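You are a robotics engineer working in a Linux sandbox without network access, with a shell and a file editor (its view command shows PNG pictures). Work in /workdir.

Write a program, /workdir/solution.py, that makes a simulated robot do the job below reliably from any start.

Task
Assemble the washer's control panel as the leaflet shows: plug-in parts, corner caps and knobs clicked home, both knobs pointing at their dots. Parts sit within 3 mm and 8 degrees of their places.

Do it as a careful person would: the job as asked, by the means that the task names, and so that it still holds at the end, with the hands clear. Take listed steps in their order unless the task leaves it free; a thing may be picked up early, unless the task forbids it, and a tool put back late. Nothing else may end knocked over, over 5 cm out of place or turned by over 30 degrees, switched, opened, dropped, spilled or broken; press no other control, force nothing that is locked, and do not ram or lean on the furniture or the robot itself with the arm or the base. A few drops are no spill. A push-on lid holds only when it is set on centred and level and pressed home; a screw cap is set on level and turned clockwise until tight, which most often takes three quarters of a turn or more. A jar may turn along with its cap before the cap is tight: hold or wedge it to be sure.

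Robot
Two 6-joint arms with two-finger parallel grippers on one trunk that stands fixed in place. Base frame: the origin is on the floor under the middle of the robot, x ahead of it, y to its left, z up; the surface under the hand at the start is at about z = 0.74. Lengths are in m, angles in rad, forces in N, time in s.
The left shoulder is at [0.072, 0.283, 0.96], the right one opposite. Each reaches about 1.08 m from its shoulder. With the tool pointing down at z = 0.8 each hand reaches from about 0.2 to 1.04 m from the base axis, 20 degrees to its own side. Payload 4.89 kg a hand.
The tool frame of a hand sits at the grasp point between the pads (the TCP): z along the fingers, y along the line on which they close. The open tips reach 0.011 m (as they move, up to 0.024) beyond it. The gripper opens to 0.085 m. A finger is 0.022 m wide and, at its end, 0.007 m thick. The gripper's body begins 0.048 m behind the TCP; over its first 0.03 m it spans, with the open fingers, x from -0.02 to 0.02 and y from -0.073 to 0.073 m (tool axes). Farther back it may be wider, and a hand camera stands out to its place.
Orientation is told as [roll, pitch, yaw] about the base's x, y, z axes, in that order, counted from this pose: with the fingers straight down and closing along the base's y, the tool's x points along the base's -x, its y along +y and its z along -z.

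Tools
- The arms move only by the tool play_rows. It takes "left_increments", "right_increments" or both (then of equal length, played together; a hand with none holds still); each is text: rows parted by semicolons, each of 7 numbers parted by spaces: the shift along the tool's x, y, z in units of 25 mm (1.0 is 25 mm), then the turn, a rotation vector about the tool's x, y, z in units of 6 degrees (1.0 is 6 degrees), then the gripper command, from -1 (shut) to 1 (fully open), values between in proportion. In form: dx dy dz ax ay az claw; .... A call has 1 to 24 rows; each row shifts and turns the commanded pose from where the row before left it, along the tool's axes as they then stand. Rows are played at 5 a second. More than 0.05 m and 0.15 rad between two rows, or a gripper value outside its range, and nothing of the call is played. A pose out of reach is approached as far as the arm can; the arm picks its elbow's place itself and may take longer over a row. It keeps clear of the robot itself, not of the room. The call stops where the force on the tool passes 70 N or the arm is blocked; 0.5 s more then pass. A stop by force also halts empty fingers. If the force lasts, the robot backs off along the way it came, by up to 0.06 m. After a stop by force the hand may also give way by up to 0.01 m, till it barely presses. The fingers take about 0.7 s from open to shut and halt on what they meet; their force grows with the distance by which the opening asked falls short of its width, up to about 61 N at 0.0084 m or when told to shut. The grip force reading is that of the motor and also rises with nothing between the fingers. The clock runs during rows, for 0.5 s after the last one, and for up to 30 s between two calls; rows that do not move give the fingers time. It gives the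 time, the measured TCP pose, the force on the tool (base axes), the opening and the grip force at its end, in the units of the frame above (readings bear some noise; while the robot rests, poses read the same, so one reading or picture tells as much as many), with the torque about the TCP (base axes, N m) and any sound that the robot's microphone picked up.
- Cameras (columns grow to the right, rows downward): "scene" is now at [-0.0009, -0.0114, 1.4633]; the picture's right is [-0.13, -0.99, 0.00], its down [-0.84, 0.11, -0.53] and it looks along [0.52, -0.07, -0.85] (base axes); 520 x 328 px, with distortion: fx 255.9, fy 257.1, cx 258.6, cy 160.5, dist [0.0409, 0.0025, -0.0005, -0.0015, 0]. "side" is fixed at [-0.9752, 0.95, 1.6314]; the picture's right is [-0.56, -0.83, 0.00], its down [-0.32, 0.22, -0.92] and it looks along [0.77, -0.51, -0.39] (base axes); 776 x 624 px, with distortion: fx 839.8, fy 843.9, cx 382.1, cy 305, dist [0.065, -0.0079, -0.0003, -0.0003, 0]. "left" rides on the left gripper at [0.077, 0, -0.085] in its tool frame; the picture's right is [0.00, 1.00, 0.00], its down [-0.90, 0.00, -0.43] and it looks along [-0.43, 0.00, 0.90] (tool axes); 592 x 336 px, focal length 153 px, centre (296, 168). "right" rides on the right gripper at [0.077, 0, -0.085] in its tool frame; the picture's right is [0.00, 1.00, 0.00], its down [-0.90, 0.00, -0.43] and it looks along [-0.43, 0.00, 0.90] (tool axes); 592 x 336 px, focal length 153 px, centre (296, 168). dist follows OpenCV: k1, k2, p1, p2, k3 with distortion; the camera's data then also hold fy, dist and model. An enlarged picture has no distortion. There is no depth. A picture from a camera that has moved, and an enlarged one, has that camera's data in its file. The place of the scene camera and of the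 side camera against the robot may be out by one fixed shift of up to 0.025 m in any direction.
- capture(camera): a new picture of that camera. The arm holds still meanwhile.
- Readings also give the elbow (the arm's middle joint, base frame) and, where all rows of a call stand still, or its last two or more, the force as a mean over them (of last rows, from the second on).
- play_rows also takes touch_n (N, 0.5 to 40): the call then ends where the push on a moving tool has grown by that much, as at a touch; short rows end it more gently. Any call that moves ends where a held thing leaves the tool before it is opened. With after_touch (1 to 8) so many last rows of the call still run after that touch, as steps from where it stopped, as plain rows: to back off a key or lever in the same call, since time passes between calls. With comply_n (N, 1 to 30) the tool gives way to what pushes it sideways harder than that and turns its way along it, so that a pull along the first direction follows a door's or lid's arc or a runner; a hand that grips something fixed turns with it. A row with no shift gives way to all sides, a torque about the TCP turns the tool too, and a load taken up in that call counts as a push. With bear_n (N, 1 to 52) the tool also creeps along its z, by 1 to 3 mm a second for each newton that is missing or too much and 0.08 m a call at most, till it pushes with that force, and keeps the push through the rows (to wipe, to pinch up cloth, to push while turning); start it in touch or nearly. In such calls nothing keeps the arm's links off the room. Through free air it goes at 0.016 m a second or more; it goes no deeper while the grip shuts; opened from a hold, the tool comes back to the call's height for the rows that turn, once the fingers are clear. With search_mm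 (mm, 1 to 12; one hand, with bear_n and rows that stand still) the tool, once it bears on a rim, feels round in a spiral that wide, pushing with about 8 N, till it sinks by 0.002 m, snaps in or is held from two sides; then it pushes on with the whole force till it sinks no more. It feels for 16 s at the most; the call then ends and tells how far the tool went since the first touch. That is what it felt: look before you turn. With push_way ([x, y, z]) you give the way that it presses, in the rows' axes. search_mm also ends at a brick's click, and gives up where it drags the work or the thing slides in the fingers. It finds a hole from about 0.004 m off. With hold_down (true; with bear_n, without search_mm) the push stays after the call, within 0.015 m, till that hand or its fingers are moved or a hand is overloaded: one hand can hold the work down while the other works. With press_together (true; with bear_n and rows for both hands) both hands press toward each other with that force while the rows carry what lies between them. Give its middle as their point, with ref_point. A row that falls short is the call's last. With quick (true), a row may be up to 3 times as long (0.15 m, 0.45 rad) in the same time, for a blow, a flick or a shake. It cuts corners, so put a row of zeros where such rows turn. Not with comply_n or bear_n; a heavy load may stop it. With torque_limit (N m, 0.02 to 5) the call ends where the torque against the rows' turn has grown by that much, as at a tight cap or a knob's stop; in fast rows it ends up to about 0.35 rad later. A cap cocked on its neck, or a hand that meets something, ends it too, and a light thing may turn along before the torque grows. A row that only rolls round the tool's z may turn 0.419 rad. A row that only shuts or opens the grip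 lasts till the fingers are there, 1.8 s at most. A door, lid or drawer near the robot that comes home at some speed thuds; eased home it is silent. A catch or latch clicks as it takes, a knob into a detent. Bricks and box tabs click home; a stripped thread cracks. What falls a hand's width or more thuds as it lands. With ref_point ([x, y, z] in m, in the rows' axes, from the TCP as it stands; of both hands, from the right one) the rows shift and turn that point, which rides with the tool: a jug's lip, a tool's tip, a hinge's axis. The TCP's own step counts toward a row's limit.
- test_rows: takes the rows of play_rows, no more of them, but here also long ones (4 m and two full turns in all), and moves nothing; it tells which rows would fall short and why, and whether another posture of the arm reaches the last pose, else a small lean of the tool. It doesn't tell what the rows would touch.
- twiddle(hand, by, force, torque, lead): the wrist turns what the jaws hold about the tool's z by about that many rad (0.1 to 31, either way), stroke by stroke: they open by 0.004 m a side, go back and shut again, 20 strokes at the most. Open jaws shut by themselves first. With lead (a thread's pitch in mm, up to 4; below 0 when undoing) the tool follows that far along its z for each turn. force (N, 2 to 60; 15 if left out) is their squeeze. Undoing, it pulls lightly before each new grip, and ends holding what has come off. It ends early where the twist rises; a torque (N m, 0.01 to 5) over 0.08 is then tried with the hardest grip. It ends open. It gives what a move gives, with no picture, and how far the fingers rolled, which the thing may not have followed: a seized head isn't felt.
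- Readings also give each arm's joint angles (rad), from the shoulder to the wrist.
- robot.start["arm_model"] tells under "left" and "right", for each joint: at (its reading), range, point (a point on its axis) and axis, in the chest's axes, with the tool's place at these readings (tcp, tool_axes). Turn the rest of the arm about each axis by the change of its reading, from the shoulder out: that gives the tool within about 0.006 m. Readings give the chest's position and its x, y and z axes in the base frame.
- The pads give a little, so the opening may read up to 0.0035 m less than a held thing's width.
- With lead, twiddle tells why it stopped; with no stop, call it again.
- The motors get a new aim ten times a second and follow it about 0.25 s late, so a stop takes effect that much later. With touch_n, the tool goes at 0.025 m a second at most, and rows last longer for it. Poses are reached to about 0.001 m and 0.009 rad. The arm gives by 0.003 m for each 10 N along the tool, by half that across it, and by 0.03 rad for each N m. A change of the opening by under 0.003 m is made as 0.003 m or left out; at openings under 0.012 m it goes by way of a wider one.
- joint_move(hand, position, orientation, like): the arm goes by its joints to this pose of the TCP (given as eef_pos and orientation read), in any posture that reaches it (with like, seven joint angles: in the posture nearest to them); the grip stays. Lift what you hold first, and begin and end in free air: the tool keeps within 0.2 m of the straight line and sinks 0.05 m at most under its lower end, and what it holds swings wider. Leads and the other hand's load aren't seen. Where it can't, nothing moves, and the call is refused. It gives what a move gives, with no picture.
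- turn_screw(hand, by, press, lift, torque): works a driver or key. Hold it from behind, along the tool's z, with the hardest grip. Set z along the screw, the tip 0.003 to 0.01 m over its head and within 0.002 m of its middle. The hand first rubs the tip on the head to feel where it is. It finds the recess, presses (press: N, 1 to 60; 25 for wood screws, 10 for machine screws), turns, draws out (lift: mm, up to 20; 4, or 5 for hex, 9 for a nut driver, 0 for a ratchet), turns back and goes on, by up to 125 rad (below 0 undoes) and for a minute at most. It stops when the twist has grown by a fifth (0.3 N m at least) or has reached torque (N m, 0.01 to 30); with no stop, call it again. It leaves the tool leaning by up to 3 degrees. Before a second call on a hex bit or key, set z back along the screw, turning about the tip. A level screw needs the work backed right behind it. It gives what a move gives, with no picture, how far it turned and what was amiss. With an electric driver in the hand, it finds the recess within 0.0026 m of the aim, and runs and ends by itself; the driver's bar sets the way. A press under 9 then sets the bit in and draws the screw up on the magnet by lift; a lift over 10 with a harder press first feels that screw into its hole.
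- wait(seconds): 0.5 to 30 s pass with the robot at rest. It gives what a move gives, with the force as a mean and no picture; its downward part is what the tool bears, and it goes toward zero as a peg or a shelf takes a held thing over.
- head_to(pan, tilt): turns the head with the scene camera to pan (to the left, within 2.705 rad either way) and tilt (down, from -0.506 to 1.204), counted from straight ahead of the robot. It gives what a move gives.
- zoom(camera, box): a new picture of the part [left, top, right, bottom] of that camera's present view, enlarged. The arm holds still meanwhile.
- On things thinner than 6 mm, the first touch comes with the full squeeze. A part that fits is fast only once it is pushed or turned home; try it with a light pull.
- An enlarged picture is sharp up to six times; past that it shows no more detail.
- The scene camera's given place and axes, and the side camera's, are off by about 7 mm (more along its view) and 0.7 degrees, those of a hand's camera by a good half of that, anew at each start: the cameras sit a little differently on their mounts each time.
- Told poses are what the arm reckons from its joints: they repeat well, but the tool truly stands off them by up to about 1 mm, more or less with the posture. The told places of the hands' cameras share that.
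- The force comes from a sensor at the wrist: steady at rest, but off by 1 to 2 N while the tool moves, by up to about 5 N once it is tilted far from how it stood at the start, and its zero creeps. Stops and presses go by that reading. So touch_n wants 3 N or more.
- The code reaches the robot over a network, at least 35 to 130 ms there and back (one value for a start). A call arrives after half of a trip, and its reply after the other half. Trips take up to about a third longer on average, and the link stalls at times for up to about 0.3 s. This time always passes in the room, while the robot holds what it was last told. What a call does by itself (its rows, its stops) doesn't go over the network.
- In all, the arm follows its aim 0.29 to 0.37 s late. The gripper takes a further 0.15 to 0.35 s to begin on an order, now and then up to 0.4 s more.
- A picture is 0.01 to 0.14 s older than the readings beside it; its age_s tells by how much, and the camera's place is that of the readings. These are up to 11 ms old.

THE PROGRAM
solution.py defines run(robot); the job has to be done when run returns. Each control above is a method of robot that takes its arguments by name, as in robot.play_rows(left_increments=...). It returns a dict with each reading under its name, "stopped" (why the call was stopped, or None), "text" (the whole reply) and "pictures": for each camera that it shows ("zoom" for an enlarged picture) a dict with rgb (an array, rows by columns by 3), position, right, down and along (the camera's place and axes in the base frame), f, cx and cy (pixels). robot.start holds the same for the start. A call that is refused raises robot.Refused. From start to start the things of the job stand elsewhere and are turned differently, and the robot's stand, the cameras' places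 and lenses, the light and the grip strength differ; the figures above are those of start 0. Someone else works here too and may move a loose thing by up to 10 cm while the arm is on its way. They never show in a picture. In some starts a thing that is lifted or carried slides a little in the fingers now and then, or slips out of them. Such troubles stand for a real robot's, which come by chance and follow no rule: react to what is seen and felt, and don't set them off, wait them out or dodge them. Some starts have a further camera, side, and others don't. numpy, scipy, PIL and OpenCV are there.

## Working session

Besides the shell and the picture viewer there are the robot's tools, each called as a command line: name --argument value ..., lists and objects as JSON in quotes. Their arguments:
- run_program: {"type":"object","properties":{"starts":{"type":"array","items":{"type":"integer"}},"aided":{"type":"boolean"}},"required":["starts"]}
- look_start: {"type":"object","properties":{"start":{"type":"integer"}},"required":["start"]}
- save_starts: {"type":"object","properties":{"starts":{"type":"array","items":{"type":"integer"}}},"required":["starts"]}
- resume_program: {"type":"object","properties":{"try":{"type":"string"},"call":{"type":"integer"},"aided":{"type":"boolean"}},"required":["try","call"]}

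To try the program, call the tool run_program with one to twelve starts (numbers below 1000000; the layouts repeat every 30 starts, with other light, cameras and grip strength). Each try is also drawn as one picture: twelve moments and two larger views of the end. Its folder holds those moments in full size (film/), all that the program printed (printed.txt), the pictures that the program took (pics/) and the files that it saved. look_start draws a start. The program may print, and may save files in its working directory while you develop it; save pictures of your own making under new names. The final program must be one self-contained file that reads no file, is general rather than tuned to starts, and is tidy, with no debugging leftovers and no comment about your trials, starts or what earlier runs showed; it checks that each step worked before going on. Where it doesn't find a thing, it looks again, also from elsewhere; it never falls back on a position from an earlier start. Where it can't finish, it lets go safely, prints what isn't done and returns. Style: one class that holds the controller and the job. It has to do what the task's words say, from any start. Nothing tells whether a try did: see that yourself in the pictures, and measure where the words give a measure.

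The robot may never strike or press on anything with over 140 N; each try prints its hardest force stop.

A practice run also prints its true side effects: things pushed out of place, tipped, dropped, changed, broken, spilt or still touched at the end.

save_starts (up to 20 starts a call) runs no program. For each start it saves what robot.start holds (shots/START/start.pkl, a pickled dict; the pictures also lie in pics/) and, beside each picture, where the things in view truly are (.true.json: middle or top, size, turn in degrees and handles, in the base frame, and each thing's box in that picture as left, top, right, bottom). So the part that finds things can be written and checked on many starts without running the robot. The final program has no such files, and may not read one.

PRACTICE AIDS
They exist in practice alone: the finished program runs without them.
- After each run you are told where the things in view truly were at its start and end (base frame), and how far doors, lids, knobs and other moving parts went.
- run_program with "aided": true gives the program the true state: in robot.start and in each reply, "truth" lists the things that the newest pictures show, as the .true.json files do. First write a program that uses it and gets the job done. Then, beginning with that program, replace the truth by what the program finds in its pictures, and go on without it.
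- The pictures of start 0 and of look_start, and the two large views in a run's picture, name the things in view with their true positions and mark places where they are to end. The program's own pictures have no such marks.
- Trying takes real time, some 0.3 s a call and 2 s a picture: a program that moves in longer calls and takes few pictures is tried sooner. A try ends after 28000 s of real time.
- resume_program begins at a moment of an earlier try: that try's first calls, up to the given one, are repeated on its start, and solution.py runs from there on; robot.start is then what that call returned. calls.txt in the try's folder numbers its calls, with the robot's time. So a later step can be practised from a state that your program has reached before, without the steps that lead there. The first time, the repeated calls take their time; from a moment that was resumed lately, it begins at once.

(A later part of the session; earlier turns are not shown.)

run_program --starts '[134,135,146,147,148,149,150,151,152,153,154,155]'

```text
start 134: the program ran to its end; ended at 1258 s after 801 calls; force stops 0; side effects: none; picture: runs/039_start134/film.png
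truly, at the start (base frame, m): control board middle [0.501, 0.092, 0.768], turned -114.0 degrees; power button middle [0.615, -0.244, 0.756], turned -119.0 degrees; programme button middle [0.537, -0.093, 0.756], turned 86.0 degrees; programme button middle [0.382, -0.223, 0.756], turned 143.0 degrees; programme button middle [0.309, -0.269, 0.756], turned 37.0 degrees; programme button middle [0.625, -0.163, 0.756], turned -49.0 degrees; start button middle [0.458, -0.168, 0.756], turned -28.0 degrees; panel fascia middle [0.291, 0.095, 0.75], turned -87.0 degrees; motor relay middle [0.563, 0.362, 0.748], turned -164.0 degrees; pump relay middle [0.602, 0.279, 0.748], turned 106.0 degrees; valve relay middle [0.372, 0.379, 0.748], turned -152.0 degrees; fuse carrier middle [0.326, 0.424, 0.745], turned -150.0 degrees; display module middle [0.433, 0.537, 0.752], turned -34.0 degrees; round buzzer middle [0.447, 0.356, 0.749], turned 56.0 degrees; corner cap middle [0.446, 0.291, 0.748], turned 146.0 degrees; corner cap middle [0.393, 0.328, 0.748], turned -81.0 degrees
truly, at the end (base frame, m): control board middle [0.503, 0.092, 0.768], turned -115.0 degrees; power button middle [0.514, 0.185, 0.774], turned -84.0 degrees; programme button middle [0.483, 0.12, 0.774], turned 91.0 degrees; programme button middle [0.453, 0.056, 0.774], turned 177.0 degrees; programme button middle [0.499, 0.153, 0.774], turned 73.0 degrees; programme button middle [0.468, 0.088, 0.774], turned -14.0 degrees; start button middle [0.438, 0.023, 0.774], turned -53.0 degrees; panel fascia middle [0.503, 0.092, 0.79], turned -115.0 degrees; motor relay middle [0.551, 0.138, 0.763], turned -116.0 degrees; pump relay middle [0.498, 0.025, 0.763], turned 66.0 degrees; valve relay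 middle [0.549, 0.205, 0.763], turned -115.0 degrees; fuse carrier middle [0.465, 0.021, 0.763], turned -115.0 degrees; display module middle [0.528, 0.08, 0.767], turned -115.0 degrees; round buzzer middle [0.446, -0.016, 0.762], turned 31.0 degrees; corner cap middle [0.595, 0.199, 0.792], turned 150.0 degrees; corner cap middle [0.526, 0.231, 0.792], turned -76.0 degrees
The panel is assembled.

start 135: the program ran to its end; ended at 1220 s after 788 calls; force stops 0; side effects: none; picture: runs/039_start135/film.png
truly, at the start (base frame, m): control board middle [0.59, 0.017, 0.768], turned -87.0 degrees; power button middle [0.659, -0.329, 0.756], turned -87.0 degrees; programme button middle [0.698, -0.215, 0.756], turned 61.0 degrees; programme button middle [0.745, -0.349, 0.756], turned 75.0 degrees; programme button middle [0.534, -0.28, 0.756], turned -41.0 degrees; programme button middle [0.708, -0.04, 0.756], turned -153.0 degrees; start button middle [0.357, -0.195, 0.756], turned 126.0 degrees; panel fascia middle [0.41, 0.002, 0.75], turned 88.0 degrees; motor relay middle [0.473, 0.23, 0.748], turned 176.0 degrees; pump relay middle [0.381, 0.32, 0.748], turned -35.0 degrees; valve relay middle [0.372, 0.2, 0.748], turned 53.0 degrees; fuse carrier middle [0.665, 0.231, 0.745], turned -42.0 degrees; display module middle [0.662, 0.307, 0.752], turned 66.0 degrees; round buzzer middle [0.426, 0.336, 0.749], turned -83.0 degrees; corner cap middle [0.587, 0.212, 0.748], turned -173.0 degrees; corner cap middle [0.547, 0.302, 0.748], turned 128.0 degrees
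truly, at the end (base frame, m): control board middle [0.591, 0.017, 0.768], turned -87.0 degrees; power button middle [0.556, 0.106, 0.774], turned -53.0 degrees; programme button middle [0.56, 0.034, 0.774], turned 124.0 degrees; programme button middle [0.564, -0.038, 0.774], turned 138.0 degrees; programme button middle [0.557, 0.069, 0.774], turned 22.0 degrees; programme button middle [0.562, -0.003, 0.774], turned -149.0 degrees; start button middle [0.567, -0.074, 0.774], turned 130.0 degrees; panel fascia middle [0.592, 0.018, 0.79], turned -87.0 degrees; motor relay middle [0.611, 0.081, 0.763], turned -87.0 degrees; fuse carrier middle [0.592, -0.063, 0.763], turned 94.0 degrees; display module middle [0.619, 0.019, 0.767], turned 94.0 degrees; round buzzer middle [0.592, -0.105, 0.762], turned -79.0 degrees; corner cap middle [0.637, -0.116, 0.792], turned -109.0 degrees; corner cap middle [0.561, -0.121, 0.792], turned 103.0 degrees; corner cap middle [0.545, 0.151, 0.792], turned -124.0 degrees; corner cap middle [0.621, 0.155, 0.792], turned 41.0 degrees
orange relay: it slipped out of the fingers
The panel is assembled.

start 146: the program ran to its end; ended at 1051 s after 699 calls; force stops 0; side effects: none; picture: runs/039_start146/film.png
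truly, at the start (base frame, m): control board middle [0.501, -0.01, 0.768], turned -90.0 degrees; power button middle [0.447, -0.289, 0.756], turned -31.0 degrees; programme button middle [0.647, -0.247, 0.756], turned -45.0 degrees; programme button middle [0.524, -0.282, 0.756], turned 59.0 degrees; programme button middle [0.554, -0.405, 0.756], turned 87.0 degrees; programme button middle [0.579, -0.302, 0.756], turned 145.0 degrees; start button middle [0.459, -0.353, 0.756], turned -42.0 degrees; panel fascia middle [0.373, -0.028, 0.75], turned -92.0 degrees; motor relay middle [0.641, 0.074, 0.748], turned -51.0 degrees; pump relay middle [0.602, 0.249, 0.748], turned 177.0 degrees; valve relay middle [0.621, 0.159, 0.748], turned 10.0 degrees; fuse carrier middle [0.358, 0.184, 0.745], turned 126.0 degrees; display module middle [0.533, 0.19, 0.752], turned 178.0 degrees; round buzzer middle [0.543, 0.328, 0.749], turned -151.0 degrees; corner cap middle [0.454, 0.178, 0.748], turned 22.0 degrees; corner cap middle [0.497, 0.247, 0.748], turned 146.0 degrees
truly, at the end (base frame, m): control board middle [0.501, -0.01, 0.768], turned -90.0 degrees; power button middle [0.471, 0.08, 0.774], turned -1.0 degrees; programme button middle [0.471, 0.044, 0.774], turned 16.0 degrees; programme button middle [0.471, -0.028, 0.774], turned 120.0 degrees; programme button middle [0.471, -0.064, 0.774], turned 88.0 degrees; programme button middle [0.47, 0.008, 0.774], turned -155.0 degrees; start button middle [0.471, -0.1, 0.774], turned -12.0 degrees; panel fascia middle [0.501, -0.01, 0.79], turned -90.0 degrees; motor relay middle [0.524, 0.052, 0.763], turned 90.0 degrees; pump relay middle [0.525, -0.072, 0.763], turned -89.0 degrees; valve relay middle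 [0.494, 0.112, 0.763], turned -90.0 degrees; fuse carrier middle [0.497, -0.09, 0.763], turned 90.0 degrees; display module middle [0.529, -0.01, 0.767], turned -89.0 degrees; round buzzer middle [0.496, -0.132, 0.762], turned -150.0 degrees; corner cap middle [0.464, -0.146, 0.792], turned 52.0 degrees; corner cap middle [0.538, 0.126, 0.792], turned 116.0 degrees
The panel is assembled.

start 147: the program ran to its end; ended at 1121 s after 772 calls; force stops 0; side effects: none; picture: runs/039_start147/film.png
truly, at the start (base frame, m): control board middle [0.521, 0.018, 0.768], turned -105.0 degrees; power button middle [0.379, -0.309, 0.756], turned -129.0 degrees; programme button middle [0.424, -0.395, 0.756], turned 18.0 degrees; programme button middle [0.258, -0.264, 0.756], turned -15.0 degrees; programme button middle [0.392, -0.225, 0.756], turned -35.0 degrees; programme button middle [0.665, -0.408, 0.756], turned -43.0 degrees; start button middle [0.438, -0.185, 0.756], turned -2.0 degrees; panel fascia middle [0.3, -0.064, 0.75], turned -92.0 degrees; motor relay middle [0.565, 0.263, 0.748], turned -67.0 degrees; pump relay middle [0.478, 0.383, 0.748], turned 122.0 degrees; valve relay middle [0.242, 0.144, 0.748], turned 51.0 degrees; fuse carrier middle [0.344, 0.373, 0.745], turned 50.0 degrees; display module middle [0.494, 0.264, 0.752], turned 73.0 degrees; round buzzer middle [0.612, 0.331, 0.749], turned -55.0 degrees; corner cap middle [0.387, 0.113, 0.748], turned -68.0 degrees; corner cap middle [0.396, 0.291, 0.748], turned -27.0 degrees
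truly, at the end (base frame, m): control board middle [0.522, 0.018, 0.768], turned -105.0 degrees; power button middle [0.516, 0.113, 0.774], turned -89.0 degrees; programme button middle [0.507, 0.078, 0.774], turned 93.0 degrees; programme button middle [0.48, -0.027, 0.774], turned 30.0 degrees; programme button middle [0.498, 0.043, 0.774], turned 9.0 degrees; programme button middle [0.489, 0.009, 0.774], turned 2.0 degrees; start button middle [0.47, -0.061, 0.774], turned 13.0 degrees; panel fascia middle [0.522, 0.018, 0.79], turned -105.0 degrees; motor relay middle [0.561, 0.072, 0.763], turned 76.0 degrees; pump relay middle [0.53, -0.048, 0.763], turned -104.0 degrees; fuse carrier middle [0.498, -0.058, 0.763], turned -103.0 degrees; display module middle [0.549, 0.011, 0.767], turned -105.0 degrees; round buzzer middle [0.485, -0.098, 0.762], turned -70.0 degrees; corner cap middle [0.451, -0.104, 0.792], turned -82.0 degrees; corner cap middle [0.594, 0.14, 0.792], turned -42.0 degrees; corner cap middle [0.524, -0.123, 0.792], turned 123.0 degrees
orange relay: it slipped out of the fingers
The panel is assembled.

start 148: the program ran to its end; ended at 1142 s after 750 calls; force stops 0; side effects: none; picture: runs/039_start148/film.png
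truly, at the start (base frame, m): control board middle [0.497, -0.055, 0.768], turned -90.0 degrees; power button middle [0.477, -0.34, 0.756], turned 157.0 degrees; programme button middle [0.448, -0.29, 0.756], turned -64.0 degrees; programme button middle [0.595, -0.009, 0.756], turned 119.0 degrees; programme button middle [0.669, -0.187, 0.756], turned -58.0 degrees; programme button middle [0.402, -0.256, 0.756], turned -109.0 degrees; start button middle [0.331, -0.299, 0.756], turned -30.0 degrees; panel fascia middle [0.345, -0.056, 0.75], turned -101.0 degrees; motor relay middle [0.584, 0.128, 0.748], turned 31.0 degrees; pump relay middle [0.629, 0.072, 0.748], turned -174.0 degrees; valve relay middle [0.648, 0.223, 0.748], turned -94.0 degrees; fuse carrier middle [0.645, 0.152, 0.745], turned -6.0 degrees; display module middle [0.543, 0.217, 0.752], turned 5.0 degrees; round buzzer middle [0.582, 0.054, 0.749], turned 140.0 degrees; corner cap middle [0.411, 0.137, 0.748], turned -163.0 degrees; corner cap middle [0.408, 0.202, 0.748], turned 5.0 degrees
truly, at the end (base frame, m): control board middle [0.498, -0.055, 0.768], turned -90.0 degrees; power button middle [0.468, 0.035, 0.774], turned -173.0 degrees; programme button middle [0.468, -0.109, 0.774], turned -65.0 degrees; programme button middle [0.468, -0.037, 0.774], turned 119.0 degrees; programme button middle [0.468, -0.001, 0.774], turned 2.0 degrees; programme button middle [0.468, -0.073, 0.774], turned -49.0 degrees; start button middle [0.468, -0.145, 0.774], turned 0.0 degrees; panel fascia middle [0.498, -0.055, 0.79], turned -90.0 degrees; motor relay middle [0.522, 0.007, 0.764], turned -90.0 degrees; pump relay middle [0.522, -0.117, 0.764], turned 90.0 degrees; valve relay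 middle [0.492, 0.067, 0.763], turned 90.0 degrees; fuse carrier middle [0.494, -0.135, 0.763], turned 90.0 degrees; display module middle [0.526, -0.055, 0.768], turned 90.0 degrees; round buzzer middle [0.492, -0.177, 0.762], turned 140.0 degrees; corner cap middle [0.46, -0.191, 0.792], turned 166.0 degrees; corner cap middle [0.46, 0.081, 0.792], turned -25.0 degrees
blue relay: it is no longer where it was
The panel is assembled.

start 149: the program ran to its end; ended at 1133 s after 736 calls; force stops 0; side effects: none; picture: runs/039_start149/film.png
truly, at the start (base frame, m): control board middle [0.62, -0.016, 0.768], turned -90.0 degrees; power button middle [0.528, -0.166, 0.756], turned -52.0 degrees; programme button middle [0.747, -0.382, 0.756], turned -175.0 degrees; programme button middle [0.65, -0.462, 0.756], turned 125.0 degrees; programme button middle [0.509, -0.355, 0.756], turned 4.0 degrees; programme button middle [0.686, -0.242, 0.756], turned 56.0 degrees; start button middle [0.599, -0.442, 0.756], turned -158.0 degrees; panel fascia middle [0.42, -0.048, 0.75], turned -92.0 degrees; motor relay middle [0.689, 0.379, 0.748], turned 133.0 degrees; pump relay middle [0.439, 0.294, 0.748], turned -30.0 degrees; valve relay middle [0.419, 0.212, 0.748], turned 162.0 degrees; fuse carrier middle [0.617, 0.292, 0.745], turned -145.0 degrees; display module middle [0.725, -0.071, 0.752], turned -23.0 degrees; round buzzer middle [0.702, 0.096, 0.749], turned -120.0 degrees; corner cap middle [0.668, 0.217, 0.748], turned 43.0 degrees; corner cap middle [0.73, 0.226, 0.748], turned 7.0 degrees
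truly, at the end (base frame, m): control board middle [0.621, -0.017, 0.768], turned -90.0 degrees; power button middle [0.591, 0.074, 0.774], turned -22.0 degrees; programme button middle [0.591, -0.034, 0.774], turned -117.0 degrees; programme button middle [0.59, -0.071, 0.774], turned 155.0 degrees; programme button middle [0.591, 0.002, 0.774], turned 64.0 degrees; programme button middle [0.591, 0.038, 0.774], turned 115.0 degrees; start button middle [0.59, -0.106, 0.774], turned -109.0 degrees; panel fascia middle [0.621, -0.017, 0.79], turned -91.0 degrees; motor relay middle [0.645, 0.045, 0.763], turned 89.0 degrees; pump relay middle [0.644, -0.079, 0.763], turned -91.0 degrees; valve relay middle [0.615, 0.105, 0.763], turned -90.0 degrees; fuse carrier middle [0.616, -0.096, 0.763], turned -90.0 degrees; display module middle [0.649, -0.017, 0.767], turned 90.0 degrees; round buzzer middle [0.614, -0.138, 0.762], turned -90.0 degrees; corner cap middle [0.66, 0.119, 0.792], turned 42.0 degrees; corner cap middle [0.584, 0.12, 0.792], turned -23.0 degrees
The panel is assembled.

start 150: the program ran to its end; ended at 1049 s after 717 calls; force stops 0; side effects: none; picture: runs/039_start150/film.png
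truly, at the start (base frame, m): control board middle [0.504, -0.045, 0.768], turned -91.0 degrees; power button middle [0.594, -0.268, 0.756], turned -103.0 degrees; programme button middle [0.602, 0.034, 0.756], turned -78.0 degrees; programme button middle [0.578, -0.373, 0.756], turned -45.0 degrees; programme button middle [0.62, -0.2, 0.756], turned -17.0 degrees; programme button middle [0.527, -0.422, 0.756], turned 124.0 degrees; start button middle [0.427, -0.331, 0.756], turned -76.0 degrees; panel fascia middle [0.341, -0.045, 0.75], turned -95.0 degrees; motor relay middle [0.61, 0.086, 0.748], turned 37.0 degrees; pump relay middle [0.471, 0.145, 0.748], turned -48.0 degrees; valve relay middle [0.294, 0.195, 0.748], turned -111.0 degrees; fuse carrier middle [0.582, 0.283, 0.745], turned -140.0 degrees; display module middle [0.582, 0.216, 0.752], turned 115.0 degrees; round buzzer middle [0.673, 0.228, 0.749], turned -39.0 degrees; corner cap middle [0.651, 0.023, 0.748], turned 37.0 degrees; corner cap middle [0.495, 0.195, 0.748], turned 87.0 degrees
truly, at the end (base frame, m): control board middle [0.504, -0.045, 0.768], turned -91.0 degrees; power button middle [0.475, 0.045, 0.774], turned -74.0 degrees; programme button middle [0.474, -0.027, 0.774], turned -79.0 degrees; programme button middle [0.474, -0.099, 0.774], turned -46.0 degrees; programme button middle [0.475, 0.009, 0.774], turned 42.0 degrees; programme button middle [0.474, -0.063, 0.774], turned -146.0 degrees; start button middle [0.473, -0.135, 0.774], turned -47.0 degrees; panel fascia middle [0.505, -0.045, 0.79], turned -91.0 degrees; motor relay middle [0.529, 0.016, 0.764], turned 89.0 degrees; pump relay middle [0.527, -0.108, 0.763], turned 89.0 degrees; fuse carrier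 middle [0.499, -0.125, 0.763], turned 88.0 degrees; display module middle [0.532, -0.046, 0.768], turned 89.0 degrees; round buzzer middle [0.497, -0.167, 0.762], turned -40.0 degrees; corner cap middle [0.544, 0.09, 0.792], turned 37.0 degrees; corner cap middle [0.464, -0.181, 0.792], turned 56.0 degrees; corner cap middle [0.468, 0.091, 0.792], turned -107.0 degrees
The panel is assembled.

start 151: the program ran to its end; ended at 1229 s after 824 calls; force stops 0; side effects: none; picture: runs/039_start151/film.png
truly, at the start (base frame, m): control board middle [0.588, 0.069, 0.768], turned 71.0 degrees; power button middle [0.352, -0.154, 0.756], turned -144.0 degrees; programme button middle [0.455, 0.024, 0.756], turned -33.0 degrees; programme button middle [0.318, -0.099, 0.756], turned 77.0 degrees; programme button middle [0.547, -0.196, 0.756], turned 70.0 degrees; programme button middle [0.567, -0.266, 0.756], turned -178.0 degrees; start button middle [0.373, -0.32, 0.756], turned 146.0 degrees; panel fascia middle [0.37, 0.1, 0.75], turned -90.0 degrees; motor relay middle [0.348, 0.53, 0.748], turned 70.0 degrees; pump relay middle [0.641, 0.439, 0.748], turned -167.0 degrees; valve relay middle [0.609, 0.283, 0.748], turned 156.0 degrees; fuse carrier middle [0.49, 0.511, 0.745], turned -88.0 degrees; display module middle [0.463, 0.374, 0.752], turned 78.0 degrees; round buzzer middle [0.454, 0.284, 0.749], turned 146.0 degrees; corner cap middle [0.555, 0.258, 0.748], turned -40.0 degrees; corner cap middle [0.653, 0.271, 0.748], turned -165.0 degrees
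truly, at the end (base frame, m): control board middle [0.589, 0.068, 0.768], turned 72.0 degrees; power button middle [0.589, -0.026, 0.774], turned -162.0 degrees; programme button middle [0.612, 0.042, 0.774], turned -21.0 degrees; programme button middle [0.601, 0.007, 0.774], turned 89.0 degrees; programme button middle [0.635, 0.11, 0.774], turned 112.0 degrees; programme button middle [0.623, 0.076, 0.774], turned -136.0 degrees; start button middle [0.646, 0.144, 0.774], turned 157.0 degrees; panel fascia middle [0.59, 0.067, 0.79], turned 72.0 degrees; motor relay middle [0.547, 0.017, 0.763], turned -109.0 degrees; pump relay middle [0.586, 0.135, 0.763], turned -109.0 degrees; valve relay middle [0.556, -0.049, 0.763], turned 72.0 degrees; fuse carrier middle [0.618, 0.143, 0.763], turned -109.0 degrees; display module middle [0.563, 0.077, 0.768], turned 72.0 degrees; round buzzer middle [0.633, 0.182, 0.762], turned 128.0 degrees; corner cap middle [0.582, -0.073, 0.792], turned -59.0 degrees; corner cap middle [0.596, 0.209, 0.792], turned 177.0 degrees
fuse: it is no longer where it was
fuse: it slipped out of the fingers
fascia: it slipped out of the fingers
The panel is assembled.

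start 152: the program ran to its end; ended at 1231 s after 815 calls; force stops 0; side effects: none; picture: runs/039_start152/film.png
truly, at the start (base frame, m): control board middle [0.477, -0.133, 0.768], turned -77.0 degrees; power button middle [0.261, -0.358, 0.756], turned 114.0 degrees; programme button middle [0.357, -0.376, 0.756], turned -159.0 degrees; programme button middle [0.611, -0.149, 0.756], turned 107.0 degrees; programme button middle [0.544, -0.406, 0.756], turned 113.0 degrees; programme button middle [0.404, -0.337, 0.756], turned -127.0 degrees; start button middle [0.681, -0.388, 0.756], turned -1.0 degrees; panel fascia middle [0.301, -0.111, 0.75], turned -88.0 degrees; motor relay middle [0.627, -0.06, 0.748], turned -32.0 degrees; pump relay middle [0.288, 0.222, 0.748], turned -179.0 degrees; valve relay middle [0.58, 0.095, 0.748], turned 12.0 degrees; fuse carrier middle [0.373, 0.276, 0.745], turned 26.0 degrees; display module middle [0.513, 0.133, 0.752], turned 95.0 degrees; round buzzer middle [0.652, 0.202, 0.749], turned -12.0 degrees; corner cap middle [0.463, 0.111, 0.748], turned -116.0 degrees; corner cap middle [0.337, 0.151, 0.748], turned 89.0 degrees
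truly, at the end (base frame, m): control board middle [0.476, -0.131, 0.768], turned -77.0 degrees; power button middle [0.426, -0.05, 0.774], turned -91.0 degrees; programme button middle [0.435, -0.085, 0.774], turned -57.0 degrees; programme button middle [0.442, -0.12, 0.774], turned 120.0 degrees; programme button middle [0.459, -0.19, 0.774], turned 126.0 degrees; programme button middle [0.451, -0.155, 0.774], turned -57.0 degrees; start button middle [0.467, -0.225, 0.774], turned 41.0 degrees; panel fascia middle [0.475, -0.131, 0.79], turned -77.0 degrees; motor relay middle [0.485, -0.065, 0.763], turned 103.0 degrees; pump relay middle [0.513, -0.186, 0.764], turned 102.0 degrees; valve relay middle [0.442, -0.013, 0.763], turned -77.0 degrees; fuse carrier middle [0.49, -0.21, 0.763], turned 104.0 degrees; display module middle [0.503, -0.125, 0.768], turned -77.0 degrees; round buzzer middle [0.498, -0.251, 0.762], turned 1.0 degrees; corner cap middle [0.544, -0.255, 0.792], turned -133.0 degrees; corner cap middle [0.47, -0.272, 0.792], turned 74.0 degrees
blue relay: it has turned in the fingers
blue relay: it slipped out of the fingers
The panel is assembled.

start 153: the program ran to its end; ended at 1246 s after 802 calls; force stops 0; side effects: none; picture: runs/039_start153/film.png
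truly, at the start (base frame, m): control board middle [0.57, 0.0, 0.768], turned -90.0 degrees; power button middle [0.678, -0.199, 0.756], turned -84.0 degrees; programme button middle [0.435, -0.263, 0.756], turned -154.0 degrees; programme button middle [0.656, -0.077, 0.756], turned -91.0 degrees; programme button middle [0.59, -0.386, 0.756], turned -175.0 degrees; programme button middle [0.412, -0.2, 0.756], turned -74.0 degrees; start button middle [0.536, -0.42, 0.756], turned 147.0 degrees; panel fascia middle [0.424, 0.029, 0.75], turned -97.0 degrees; motor relay middle [0.743, 0.348, 0.748], turned -4.0 degrees; pump relay middle [0.676, -0.036, 0.748], turned -87.0 degrees; valve relay middle [0.574, 0.389, 0.748], turned -129.0 degrees; fuse carrier middle [0.528, 0.321, 0.745], turned -13.0 degrees; display module middle [0.56, 0.248, 0.752], turned 20.0 degrees; round buzzer middle [0.54, 0.178, 0.749], turned 93.0 degrees; corner cap middle [0.651, 0.169, 0.748], turned -117.0 degrees; corner cap middle [0.397, 0.243, 0.748], turned -123.0 degrees
truly, at the end (base frame, m): control board middle [0.57, 0.0, 0.768], turned -90.0 degrees; power button middle [0.54, 0.09, 0.774], turned -54.0 degrees; programme button middle [0.541, 0.054, 0.774], turned -95.0 degrees; programme button middle [0.54, -0.054, 0.774], turned -121.0 degrees; programme button middle [0.54, 0.018, 0.774], turned -98.0 degrees; programme button middle [0.541, -0.018, 0.774], turned -14.0 degrees; start button middle [0.54, -0.09, 0.774], turned 158.0 degrees; panel fascia middle [0.57, 0.0, 0.79], turned -90.0 degrees; motor relay middle [0.594, 0.062, 0.763], turned -90.0 degrees; pump relay middle [0.594, -0.062, 0.763], turned -90.0 degrees; valve relay middle [0.564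, 0.122, 0.764], turned 91.0 degrees; fuse carrier middle [0.566, -0.08, 0.763], turned 90.0 degrees; display module middle [0.598, 0.0, 0.767], turned -90.0 degrees; round buzzer middle [0.564, -0.122, 0.762], turned 33.0 degrees; corner cap middle [0.608, 0.136, 0.792], turned -117.0 degrees; corner cap middle [0.608, -0.136, 0.792], turned -153.0 degrees
fuse: it is no longer where it was
green button: it slipped out of the fingers
The panel is assembled.

start 154: the program ran to its end; ended at 1307 s after 866 calls; force stops 0; side effects: none; picture: runs/039_start154/film.png
truly, at the start (base frame, m): control board middle [0.456, -0.079, 0.768], turned -94.0 degrees; power button middle [0.431, -0.355, 0.756], turned 175.0 degrees; programme button middle [0.689, -0.326, 0.756], turned -103.0 degrees; programme button middle [0.642, -0.303, 0.756], turned -19.0 degrees; programme button middle [0.498, -0.27, 0.756], turned -59.0 degrees; programme button middle [0.296, -0.331, 0.756], turned -177.0 degrees; start button middle [0.432, -0.442, 0.756], turned -49.0 degrees; panel fascia middle [0.289, -0.135, 0.75], turned -82.0 degrees; motor relay middle [0.519, 0.187, 0.748], turned -48.0 degrees; pump relay middle [0.578, 0.092, 0.748], turned 120.0 degrees; valve relay middle [0.519, 0.105, 0.748], turned 23.0 degrees; fuse carrier middle [0.603, -0.012, 0.745], turned -82.0 degrees; display module middle [0.665, 0.286, 0.752], turned 23.0 degrees; round buzzer middle [0.266, 0.281, 0.749], turned 134.0 degrees; corner cap middle [0.363, 0.054, 0.748], turned 120.0 degrees; corner cap middle [0.371, 0.184, 0.748], turned 71.0 degrees
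truly, at the end (base frame, m): control board middle [0.501, -0.086, 0.768], turned -103.0 degrees; power button middle [0.493, 0.009, 0.774], turned -168.0 degrees; programme button middle [0.484, -0.027, 0.774], turned -57.0 degrees; programme button middle [0.476, -0.061, 0.774], turned 27.0 degrees; programme button middle [0.459, -0.132, 0.774], turned -133.0 degrees; programme button middle [0.467, -0.097, 0.774], turned -130.0 degrees; start button middle [0.451, -0.167, 0.774], turned -2.0 degrees; panel fascia middle [0.501, -0.086, 0.79], turned -103.0 degrees; motor relay middle [0.539, -0.031, 0.763], turned -103.0 degrees; pump relay middle [0.51, -0.152, 0.763], turned -103.0 degrees; valve relay middle [0.523, 0.034, 0.763], turned 77.0 degrees; fuse carrier middle [0.479, -0.163, 0.763], turned -103.0 degrees; display module middle [0.528, -0.092, 0.768], turned -103.0 degrees; corner cap middle [0.569, 0.038, 0.792], turned 107.0 degrees; corner cap middle [0.495, 0.055, 0.792], turned 89.0 degrees; corner cap middle [0.507, -0.227, 0.792], turned -169.0 degrees
yellow relay: the board is no longer where it was
corner cap: it has turned in the fingers
The panel is assembled.

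start 155: the program ran to its end; ended at 1065 s after 723 calls; force stops 0; side effects: none; picture: runs/039_start155/film.png
truly, at the start (base frame, m): control board middle [0.485, 0.028, 0.768], turned -87.0 degrees; power button middle [0.599, -0.306, 0.756], turned 117.0 degrees; programme button middle [0.451, -0.352, 0.756], turned -135.0 degrees; programme button middle [0.53, -0.276, 0.756], turned 72.0 degrees; programme button middle [0.595, -0.124, 0.756], turned -9.0 degrees; programme button middle [0.583, -0.262, 0.756], turned 50.0 degrees; start button middle [0.236, -0.052, 0.756], turned -46.0 degrees; panel fascia middle [0.32, 0.0, 0.75], turned -90.0 degrees; motor relay middle [0.51, 0.482, 0.748], turned 51.0 degrees; pump relay middle [0.485, 0.227, 0.748], turned 67.0 degrees; valve relay middle [0.59, 0.387, 0.748], turned -82.0 degrees; fuse carrier middle [0.617, 0.335, 0.745], turned 110.0 degrees; display module middle [0.422, 0.408, 0.752], turned 89.0 degrees; round buzzer middle [0.652, 0.395, 0.749], turned -160.0 degrees; corner cap middle [0.411, 0.211, 0.748], turned -21.0 degrees; corner cap middle [0.502, 0.296, 0.748], turned 72.0 degrees
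truly, at the end (base frame, m): control board middle [0.486, 0.028, 0.768], turned -87.0 degrees; power button middle [0.451, 0.116, 0.774], turned 150.0 degrees; programme button middle [0.453, 0.08, 0.774], turned -72.0 degrees; programme button middle [0.457, 0.008, 0.774], turned 135.0 degrees; programme button middle [0.455, 0.044, 0.774], turned 24.0 degrees; programme button middle [0.459, -0.028, 0.774], turned 53.0 degrees; start button middle [0.461, -0.064, 0.774], turned -73.0 degrees; panel fascia middle [0.486, 0.027, 0.79], turned -87.0 degrees; motor relay middle [0.506, 0.091, 0.763], turned 92.0 degrees; pump relay middle [0.513, -0.033, 0.763], turned -88.0 degrees; valve relay middle [0.473, 0.149, 0.763], turned 92.0 degrees; fuse carrier middle [0.486, -0.052, 0.763], turned 93.0 degrees; display module middle [0.514, 0.029, 0.768], turned -87.0 degrees; round buzzer middle [0.486, -0.095, 0.762], turned -166.0 degrees; corner cap middle [0.455, -0.11, 0.792], turned -18.0 degrees; corner cap middle [0.517, 0.165, 0.792], turned 45.0 degrees
The panel is assembled.
```

```bash
cd /workdir; cat endcheck.py | head -50; python3 endcheck.py 039; grep -h "route" runs/039_start*/log.txt | awk '{print $4,$5}' | sort | uniq -c; grep -c snap runs/039_start*/log.txt
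```

```text
import sys, glob, json, numpy as np, cv2
from scipy import ndimage
run=sys.argv[1]; tiles=[]
def cam(f):
    j=json.load(open(f)); return j, cv2.imread(f.replace('.json','.png'))
def onplane(j,uv,z):
    d=np.array(j['along'])+np.outer((uv[:,0]+.5-j['cx'])/j['f'],j['right'])+np.outer((uv[:,1]+.5-j['cy'])/j['f'],j['down'])
    p=np.array(j['position']); return (p+d*((z-p[2])/d[:,2])[:,None])[:,:2]
for folder in sorted(glob.glob(f'runs/{run}_start*')):
    fs=sorted(glob.glob(folder+'/pics/*_zoom.json'),key=lambda f:int(f.split('/')[-1].split('_')[0]))[-3:]
    out=[]; best=None
    for f in fs:
        j,im=cam(f); b,g,r=[im[...,i].astype(float) for i in range(3)]
        navy=(b>r+12)&(b>g+8)
        if navy.sum()<2000: continue
        pts=onplane(j,np.argwhere(ndimage.binary_opening(navy,iterations=2))[:,::-1].astype(float),0.784)
        white=(np.minimum(np.minimum(r,g),b)>0.62*np.percentile(np.minimum(np.minimum(r,g),b),99.5))&(np.abs(r-b)<0.33*r)
        filled=ndimage.binary_opening(ndimage.binary_fill_holes(ndimage.binary_closing(white,iterations=4)),iterations=5)
        lab,n=ndimage.label(filled); knobs=[]
        for k in range(1,n+1):
            m=lab==k; P=onplane(j,np.argwhere(m)[:,::-1].astype(float),0.8022)
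            size=np.ptp(P,axis=0)
            red=m&(r>1.35*g)&(r>1.35*b)
            if size.min()<0.024 or size.max()>0.042 or red.sum()<25: continue
            l2,n2=ndimage.label(red); red=l2==np.argmax(np.bincount(l2.ravel())[1:])+1
            Q=onplane(j,np.argwhere(red)[:,::-1].astype(float),0.8022)
            ax=np.linalg.svd(Q-Q.mean(0),full_matrices=False)[2][0]; ax*=np.sign(ax@(Q.mean(0)-P.mean(0)))
            knobs.append((P.mean(0),ax))
        # the fascia's long edge direction from its own outline
        ang=np.radians(cv2.minAreaRect(np.float32(pts))[2])
        for c,ax in knobs:
            a=np.degrees(np.arctan2(ax[1],ax[0])); out.append((round(c[1],2),round(a,1)))
        if best is None or len(knobs)>best[0] or (len(knobs)==best[0] and f==fs[1]): best=(len(knobs),im)
    print(folder[-3:],sorted(out))
    im=cv2.resize(cam(fs[1])[1],(592,336)); cv2.putText(im,folder[-3:],(5,20),0,0.7,(0,255,255),2); tiles.append(im)
while len(tiles)%3: tiles.append(tiles[0]*0)
cv2.imwrite('v/a.png',np.vstack([np.hstack(tiles[i:i+3]) for i in range(0,len(tiles),3)]))
134 [(np.float64(-0.01), np.float64(-25.2)), (np.float64(-0.0), np.float64(-25.4)), (np.float64(-0.0), np.float64(-25.3)), (np.float64(0.17), np.float64(-26.5)), (np.float64(0.17), np.float64(-26.2)), (np.float64(0.17), np.float64(-25.0))]
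135 [(np.float64(-0.08), np.float64(4.2)), (np.float64(-0.08), np.float64(6.6)), (np.float64(-0.07), np.float64(4.1)), (np.float64(0.11), np.float64(3.7)), (np.float64(0.11), np.float64(4.6)), (np.float64(0.12), np.float64(3.7))]
146 [(np.float64(-0.12), np.float64(-0.1)), (np.float64(-0.12), np.float64(0.6)), (np.float64(-0.11), np.float64(0.8)), (np.float64(0.09), np.float64(1.1)), (np.float64(0.09), np.float64(1.3)), (np.float64(0.09), np.float64(1.4))]
147 [(np.float64(-0.09), np.float64(-14.2)), (np.float64(-0.09), np.float64(-14.2)), (np.float64(-0.09), np.float64(-14.1)), (np.float64(0.11), np.float64(-14.8)), (np.float64(0.11), np.float64(-14.6)), (np.float64(0.11), np.float64(-14.2))]
148 [(np.float64(-0.16), np.float64(0.9)), (np.float64(-0.15), np.float64(-0.8)), (np.float64(-0.15), np.float64(0.3)), (np.float64(0.04), np.float64(0.4)), (np.float64(0.04), np.float64(0.6)), (np.float64(0.04), np.float64(0.8))]
149 [(np.float64(-0.12), np.float64(-1.6)), (np.float64(-0.12), np.float64(-1.1)), (np.float64(-0.12), np.float64(-1.1)), (np.float64(0.08), np.float64(-1.3)), (np.float64(0.08), np.float64(-0.5)), (np.float64(0.08), np.float64(-0.2))]
150 [(np.float64(-0.14), np.float64(-0.7)), (np.float64(-0.14), np.float64(0.2)), (np.float64(-0.14), np.float64(1.5)), (np.float64(0.06), np.float64(-0.2)), (np.float64(0.06), np.float64(0.4)), (np.float64(0.06), np.float64(1.4))]
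151 [(np.float64(-0.03), np.float64(161.7)), (np.float64(-0.02), np.float64(161.9)), (np.float64(0.17), np.float64(162.8)), (np.float64(0.17), np.float64(163.4)), (np.float64(0.17), np.float64(163.6))]
152 [(np.float64(-0.22), np.float64(11.9)), (np.float64(-0.22), np.float64(13.4)), (np.float64(-0.22), np.float64(13.5)), (np.float64(-0.03), np.float64(12.4)), (np.float64(-0.03), np.float64(13.1)), (np.float64(-0.03), np.float64(13.2))]
153 [(np.float64(-0.1), np.float64(-2.9)), (np.float64(-0.1), np.float64(-1.7)), (np.float64(-0.1), np.float64(-1.3)), (np.float64(0.1), np.float64(0.2)), (np.float64(0.1), np.float64(0.5)), (np.float64(0.1), np.float64(1.8))]
154 [(np.float64(-0.19), np.float64(-13.9)), (np.float64(-0.18), np.float64(-14.1)), (np.float64(-0.18), np.float64(-12.3)), (np.float64(0.0), np.float64(-13.1)), (np.float64(0.01), np.float64(-13.9)), (np.float64(0.01), np.float64(-12.9))]
155 [(np.float64(-0.08), np.float64(2.9)), (np.float64(-0.07), np.float64(1.9)), (np.float64(-0.07), np.float64(1.9)), (np.float64(0.12), np.float64(1.9)), (np.float64(0.12), np.float64(3.3)), (np.float64(0.13), np.float64(1.9))]
     48 -0.035 0.0
    136 -0.06 0.0
    265 0.0 0.0
runs/039_start134/log.txt:12
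runs/039_start135/log.txt:12
runs/039_start146/log.txt:12
runs/039_start147/log.txt:12
runs/039_start148/log.txt:12
runs/039_start149/log.txt:12
runs/039_start150/log.txt:12
runs/039_start151/log.txt:12
runs/039_start152/log.txt:12
runs/039_start153/log.txt:12
runs/039_start154/log.txt:12
runs/039_start155/log.txt:12
```

View /workdir/v/a.png

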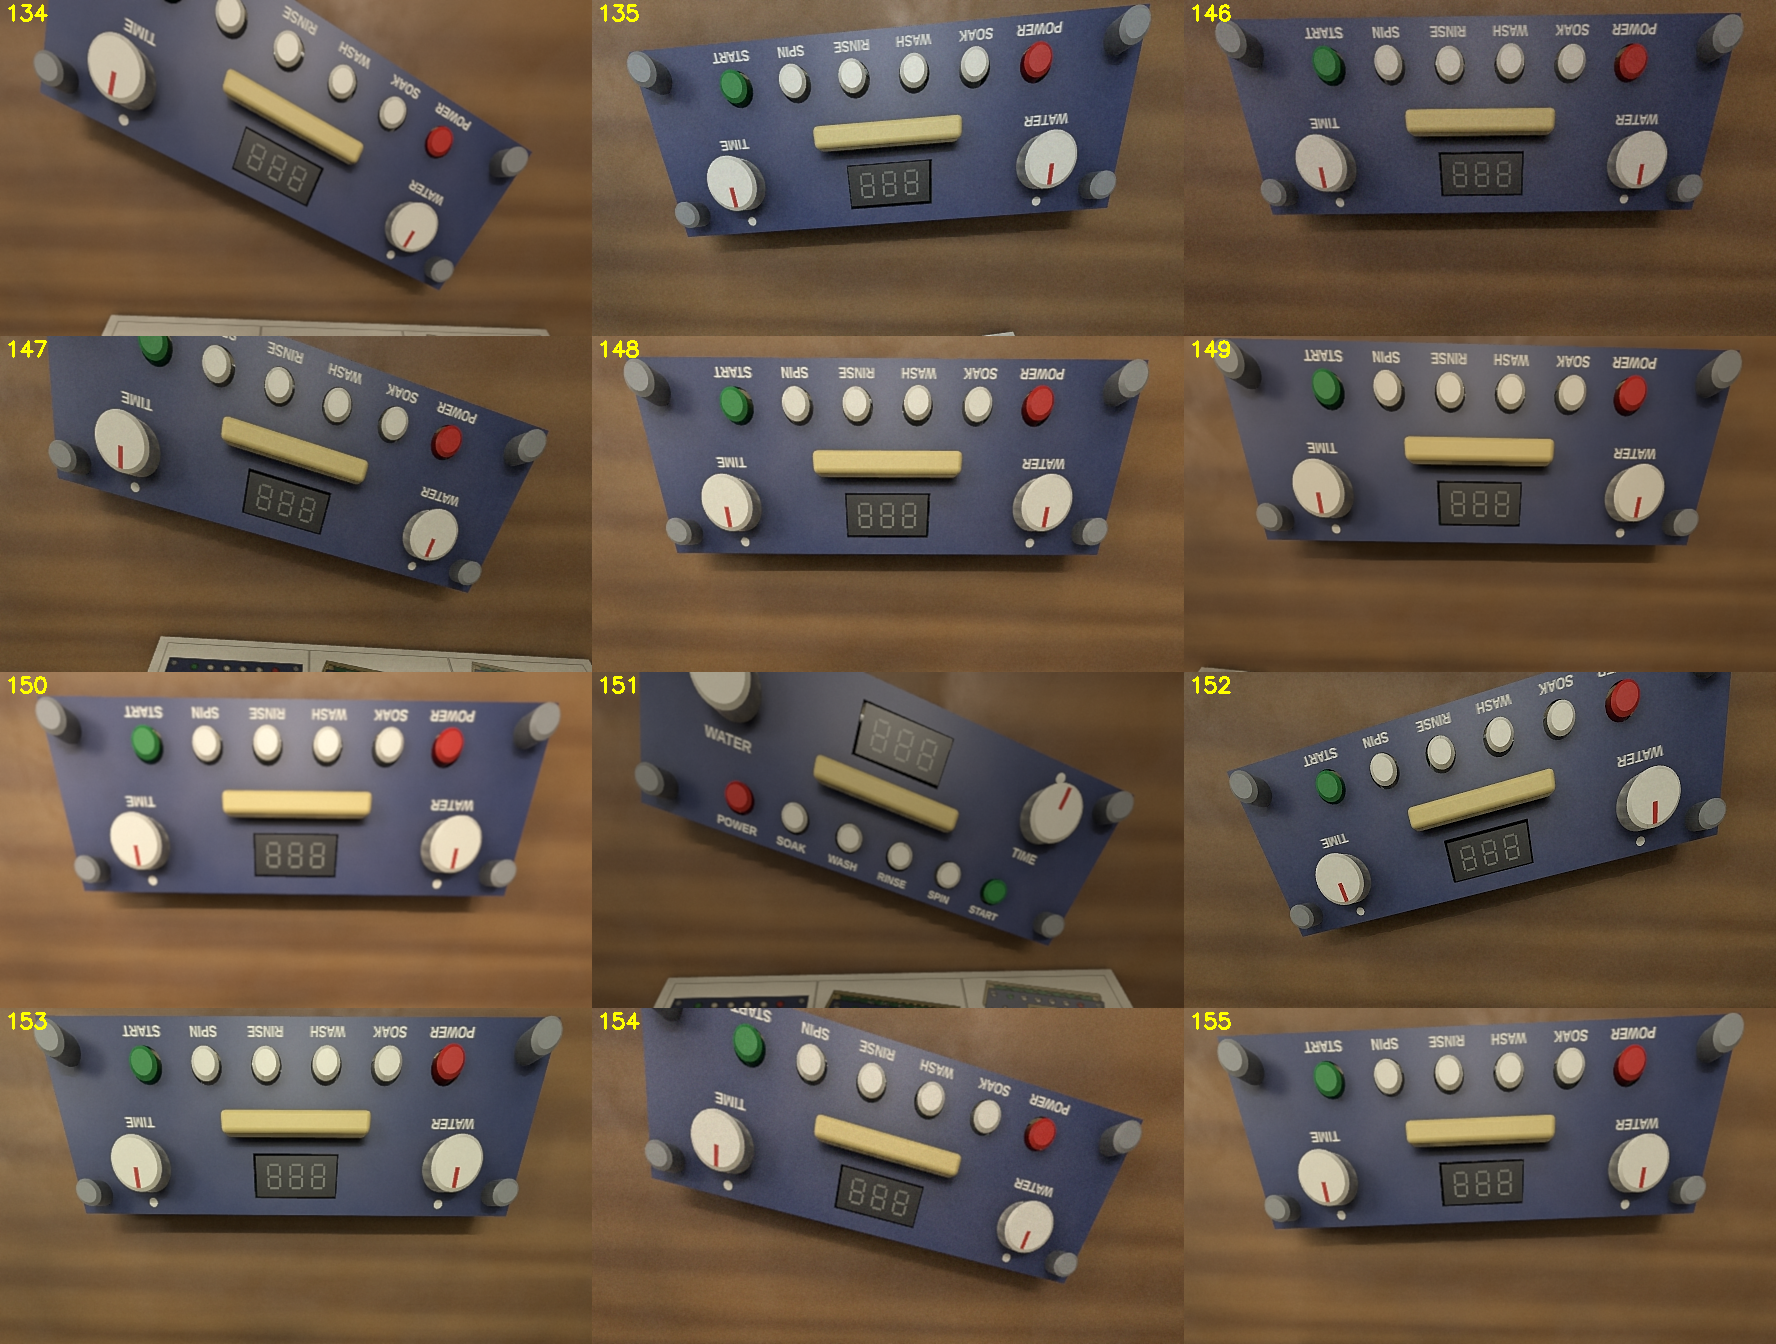

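```bash
cd /workdir && for s in 135 147 152 154; do echo == $s; grep -n -B7 -A6 TROUBLE runs/039_start$s/log.txt | sed -e 's/  */ /g' | cut -c1-170 | head -44; done
```

```text
== 135
54- 224.6 c132 PLAN orange relay plumb left [381.2 260.8 740. ] [ 0. 0. -5.3] -> [617.2 -43.2 752.3] [ 0. 0. -87.] score 7.9 w 17.0 +9.0
55- 227.8 c134 pick 50 0.97 257 [-0.1 0.1 0. ] [ 0. 0. -0.1] 0.0264
56- 232.7 c137 down [ 0.1 -0.1 0.2] [0.2 0. 0.2]
57- 234.2 c138 gripped 0.0168 61.9 [0.1, 0.1, 0.4]
58- 234.2 c139 load 51 [0.74, 0.74, 0.74] 270 [ 0.2 -0.1 -0. ] [-0.1 0.2 -0.2]
59- 234.2 c139 route 0.0 0.0
60- 236.9 c140 ~ thud stopped in row 10 (left hand): the held thing left the tool; the commanded pose is now the measured one
61: 236.9 c140 TROUBLE orange relay it slipped out of the fingers
62- 252.8 c152 newcomer -0.07
63- 268.2 c160 newcomer 0.32
64- 289.0 c168 inspect orange relay 60 3 0.96 [494.1 144. 748.7] [-85.9 31.8 -31.9] [493. 146. 763.]
65- 289.0 c168 PLAN orange relay odd left [494.1 144. 748.7] [-85.9 31.8 -31.9] -> [404.9 202. 748.5] [-89.1 -15.1 15.1] score 32.2 w 20.0 +6.5
66- 300.7 c170 pick 63 0.97 161 [-0.2 -0. 0. ] [-0. 0.1 0. ] 0.0264
67- 304.4 c172 down [ 0.8 0.3 -0.2] [-0.1 0.1 -0.1]
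== 147
57- 221.7 c135 PLAN orange relay tipping left [467.5 376.7 748.5] [50.9 92.3 92.3] -> [396.8 202.6 740. ] [ -0. 0. 122.2] score 16.5 w 20.0 +9.0
58- 228.4 c138 pick 52 0.82 174 [-0.2 0. 0.2] [ 0. -0.2 -0. ] 0.0293
59- 231.9 c140 down [-0.3 -0.4 1.2] [-0.1 0.2 -0.2]
60- 233.3 c141 gripped 0.02 54.8 [4.3, 0.4, 2.8]
61- 233.3 c141 route -0.035 0.0
62- 233.3 c141 route -0.035 0.0
63- 234.9 c142 ~ None stopped in row 4 (left hand): the held thing left the tool; the commanded pose is now the measured one
64: 234.9 c142 TROUBLE orange relay it slipped out of the fingers
65- 252.5 c154 newcomer -0.0
66- 267.1 c162 newcomer -0.07
67- 276.4 c167 examine orange relay 62 [(0.97, [1.0, 0.3, 0.0]), (0.61, [-0.3, 1.0, 0.0]), (0.57, [-0.3, 1.0, 0.0]), (0.55, [0.3, -1.0, 0.0])]
68- 282.6 c169 mark 63 0.95 0.304
69- 282.6 c169 PLAN orange relay tipping left [477.7 380.8 748.5] [61.8 79.8 79.8] -> [408.4 203.5 740. ] [ -0. 0. 104.5] score 16.4 w 20.0 +9.0
70- 288.1 c171 pick 64 0.79 169 [-0.1 0. 0.2] [ 0. -0.1 -0. ] 0.0293
== 152
130- 361.5 c225 board 80 0.46 666 [0. 0.1 0. ] [0. 0. 0.]
131- 361.5 c225 off [ 5.4 0.6 18.1] [-0.6 -7. -1.4]
132- 363.0 c227 load 81 [0.28, 0.35, 0.35] 164 [-0. 1. 8.] [-0.1 8.7 -1.3]
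133- 363.0 c227 board 81 0.41 537 [-3.2 -0.1 0. ] [0. 0. 0.2]
134- 363.0 c227 off [-0.3 1.9 3.1] [-0.1 8.8 1. ]
135- 364.8 c229 load 82 [0.06, 0.07, 0.13] 203 [-0. -0.7 11.5] [-0.2 1.4 -0.9]
136- 364.8 c229 bare 0.09
137: 364.8 c229 TROUBLE blue relay it has turned in the fingers
138- 364.8 c229 route 0.0 0.0
139- 364.8 c229 route 0.0 0.0
140- 367.7 c230 ~ None stopped in row 11 (left hand): the held thing left the tool; the commanded pose is now the measured one
141: 367.7 c230 TROUBLE blue relay it slipped out of the fingers
142- 399.1 c246 newcomer -0.0
143- 412.2 c253 newcomer -0.07
144- 421.4 c257 examine blue relay 92 [(0.93, [0.0, -0.0, -1.0]), (0.66, [-0.6, -0.8, 0.0]), (0.61, [0.6, 0.8, 0.0]), (0.53, [0.0, 0.0, 1.0])]
145- 425.5 c259 mark 93 0.53 -0.089
146- 425.5 c259 PLAN blue relay tipping left [577.6 147.3 762.1] [159.9 82.6 0. ] -> [553. 57.3 750. ] [ 87. -55.8 87. ] score 16.1 w 17.0 +9.0
147- 428.6 c261 pick 94 0.95 268 [-0.2 0.5 0. ] [-0. 0. -0.1] 0.026
== 154
27- 189.7 c102 pick 38 1.0 243 [0.4 0.3 0. ] [ 0. 0. -0.1] 0.0268
28- 193.3 c104 down [-0.2 0.1 0.1] [ 0.2 -0.1 0.1]
29- 195.0 c105 gripped 0.0168 52.1 [0.4, 0.4, 0.1]
30- 195.0 c106 load 39 [0.7, 0.7, 0.7] 269 [ 0.3 -0.1 0. ] [-0.1 0.6 -0.2]
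31- 195.0 c106 route 0.0 0.0
32- 197.6 c108 load 40 [0.74, 0.38, 0.32] 271 [ 0. 0. -0.2] [-0. -0.6 -0. ]
33- 197.6 c109 board 41 0.03 1408 [-1.7 -0.6 0. ] [0. 0. 0.2]
34: 197.6 c109 TROUBLE yellow relay the board is no longer where it was
35- 197.6 c109 route 0.0 0.0
36- 197.6 c109 route 0.0 0.0
37- 203.0 c111 ~ None stopped in row 9 (left hand): TOUCH
38- 203.0 c111 put True [-0.2 0.4 0.2] [ 0.1 -0.1 0. ] 0.0168 [0.4, 0.4, 0.5]
39- 225.2 c126 newcomer 0.15
40- 237.5 c132 inspect yellow relay 47 3 0.15 [563.8 89.7 775.5] [ 53. -19.2 40.6] [568. 71. 773.]
--
510-1091.3 c728 board 265 0.94 112 [0. 0.2 0. ] [0. 0. 0.]
511-1091.3 c728 off [ 0.6 -0.3 12.4] [-1.4 -2.9 0.1]
512-1100.2 c729 search ['the left tool went since the first touch: [-0.0074, 0.008, -0.0001]'] [5.4, -3.3, 8.0] [-8.1 6.3 12.5] [-1.5 -2.8 -0.2]
513-1102.1 c730 ~ None stopped in row 6 (left hand): TOUCH
514-1102.1 c730 push 20 [-8.4 6.4 12.7] [-1.6 -2.7 -0.2] [3.5, -3.3, 0.3] 0.0156
515-1104.2 c733 load 266 [0.16, 0.16, 0.11] 142 [-0. 0.1 1.6] [0. 3.5 0. ]
516-1104.2 c733 bare 0.16
517:1104.2 c733 TROUBLE corner cap it has turned in the fingers
518-1104.2 c733 route 0.0 0.0
519-1104.2 c733 route 0.0 0.0
520-1109.7 c735 ~ None stopped in row 6 (left hand): TOUCH
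521-1109.7 c735 put True [-1. -0. 10.8] [ 0.1 0.4 -0. ] 0.0156 [1.2, -1.0, 0.9]
522-1138.8 c751 newcomer -0.0
523-1142.1 c754 examine corner cap 273 [(0.92, [0.0, 0.0, 1.0]), (0.56, [0.0, -0.0, -1.0]), (0.4, [0.0, 1.0, -0.0]), (0.35, [-0.1, -1.0, -0.0])]
```

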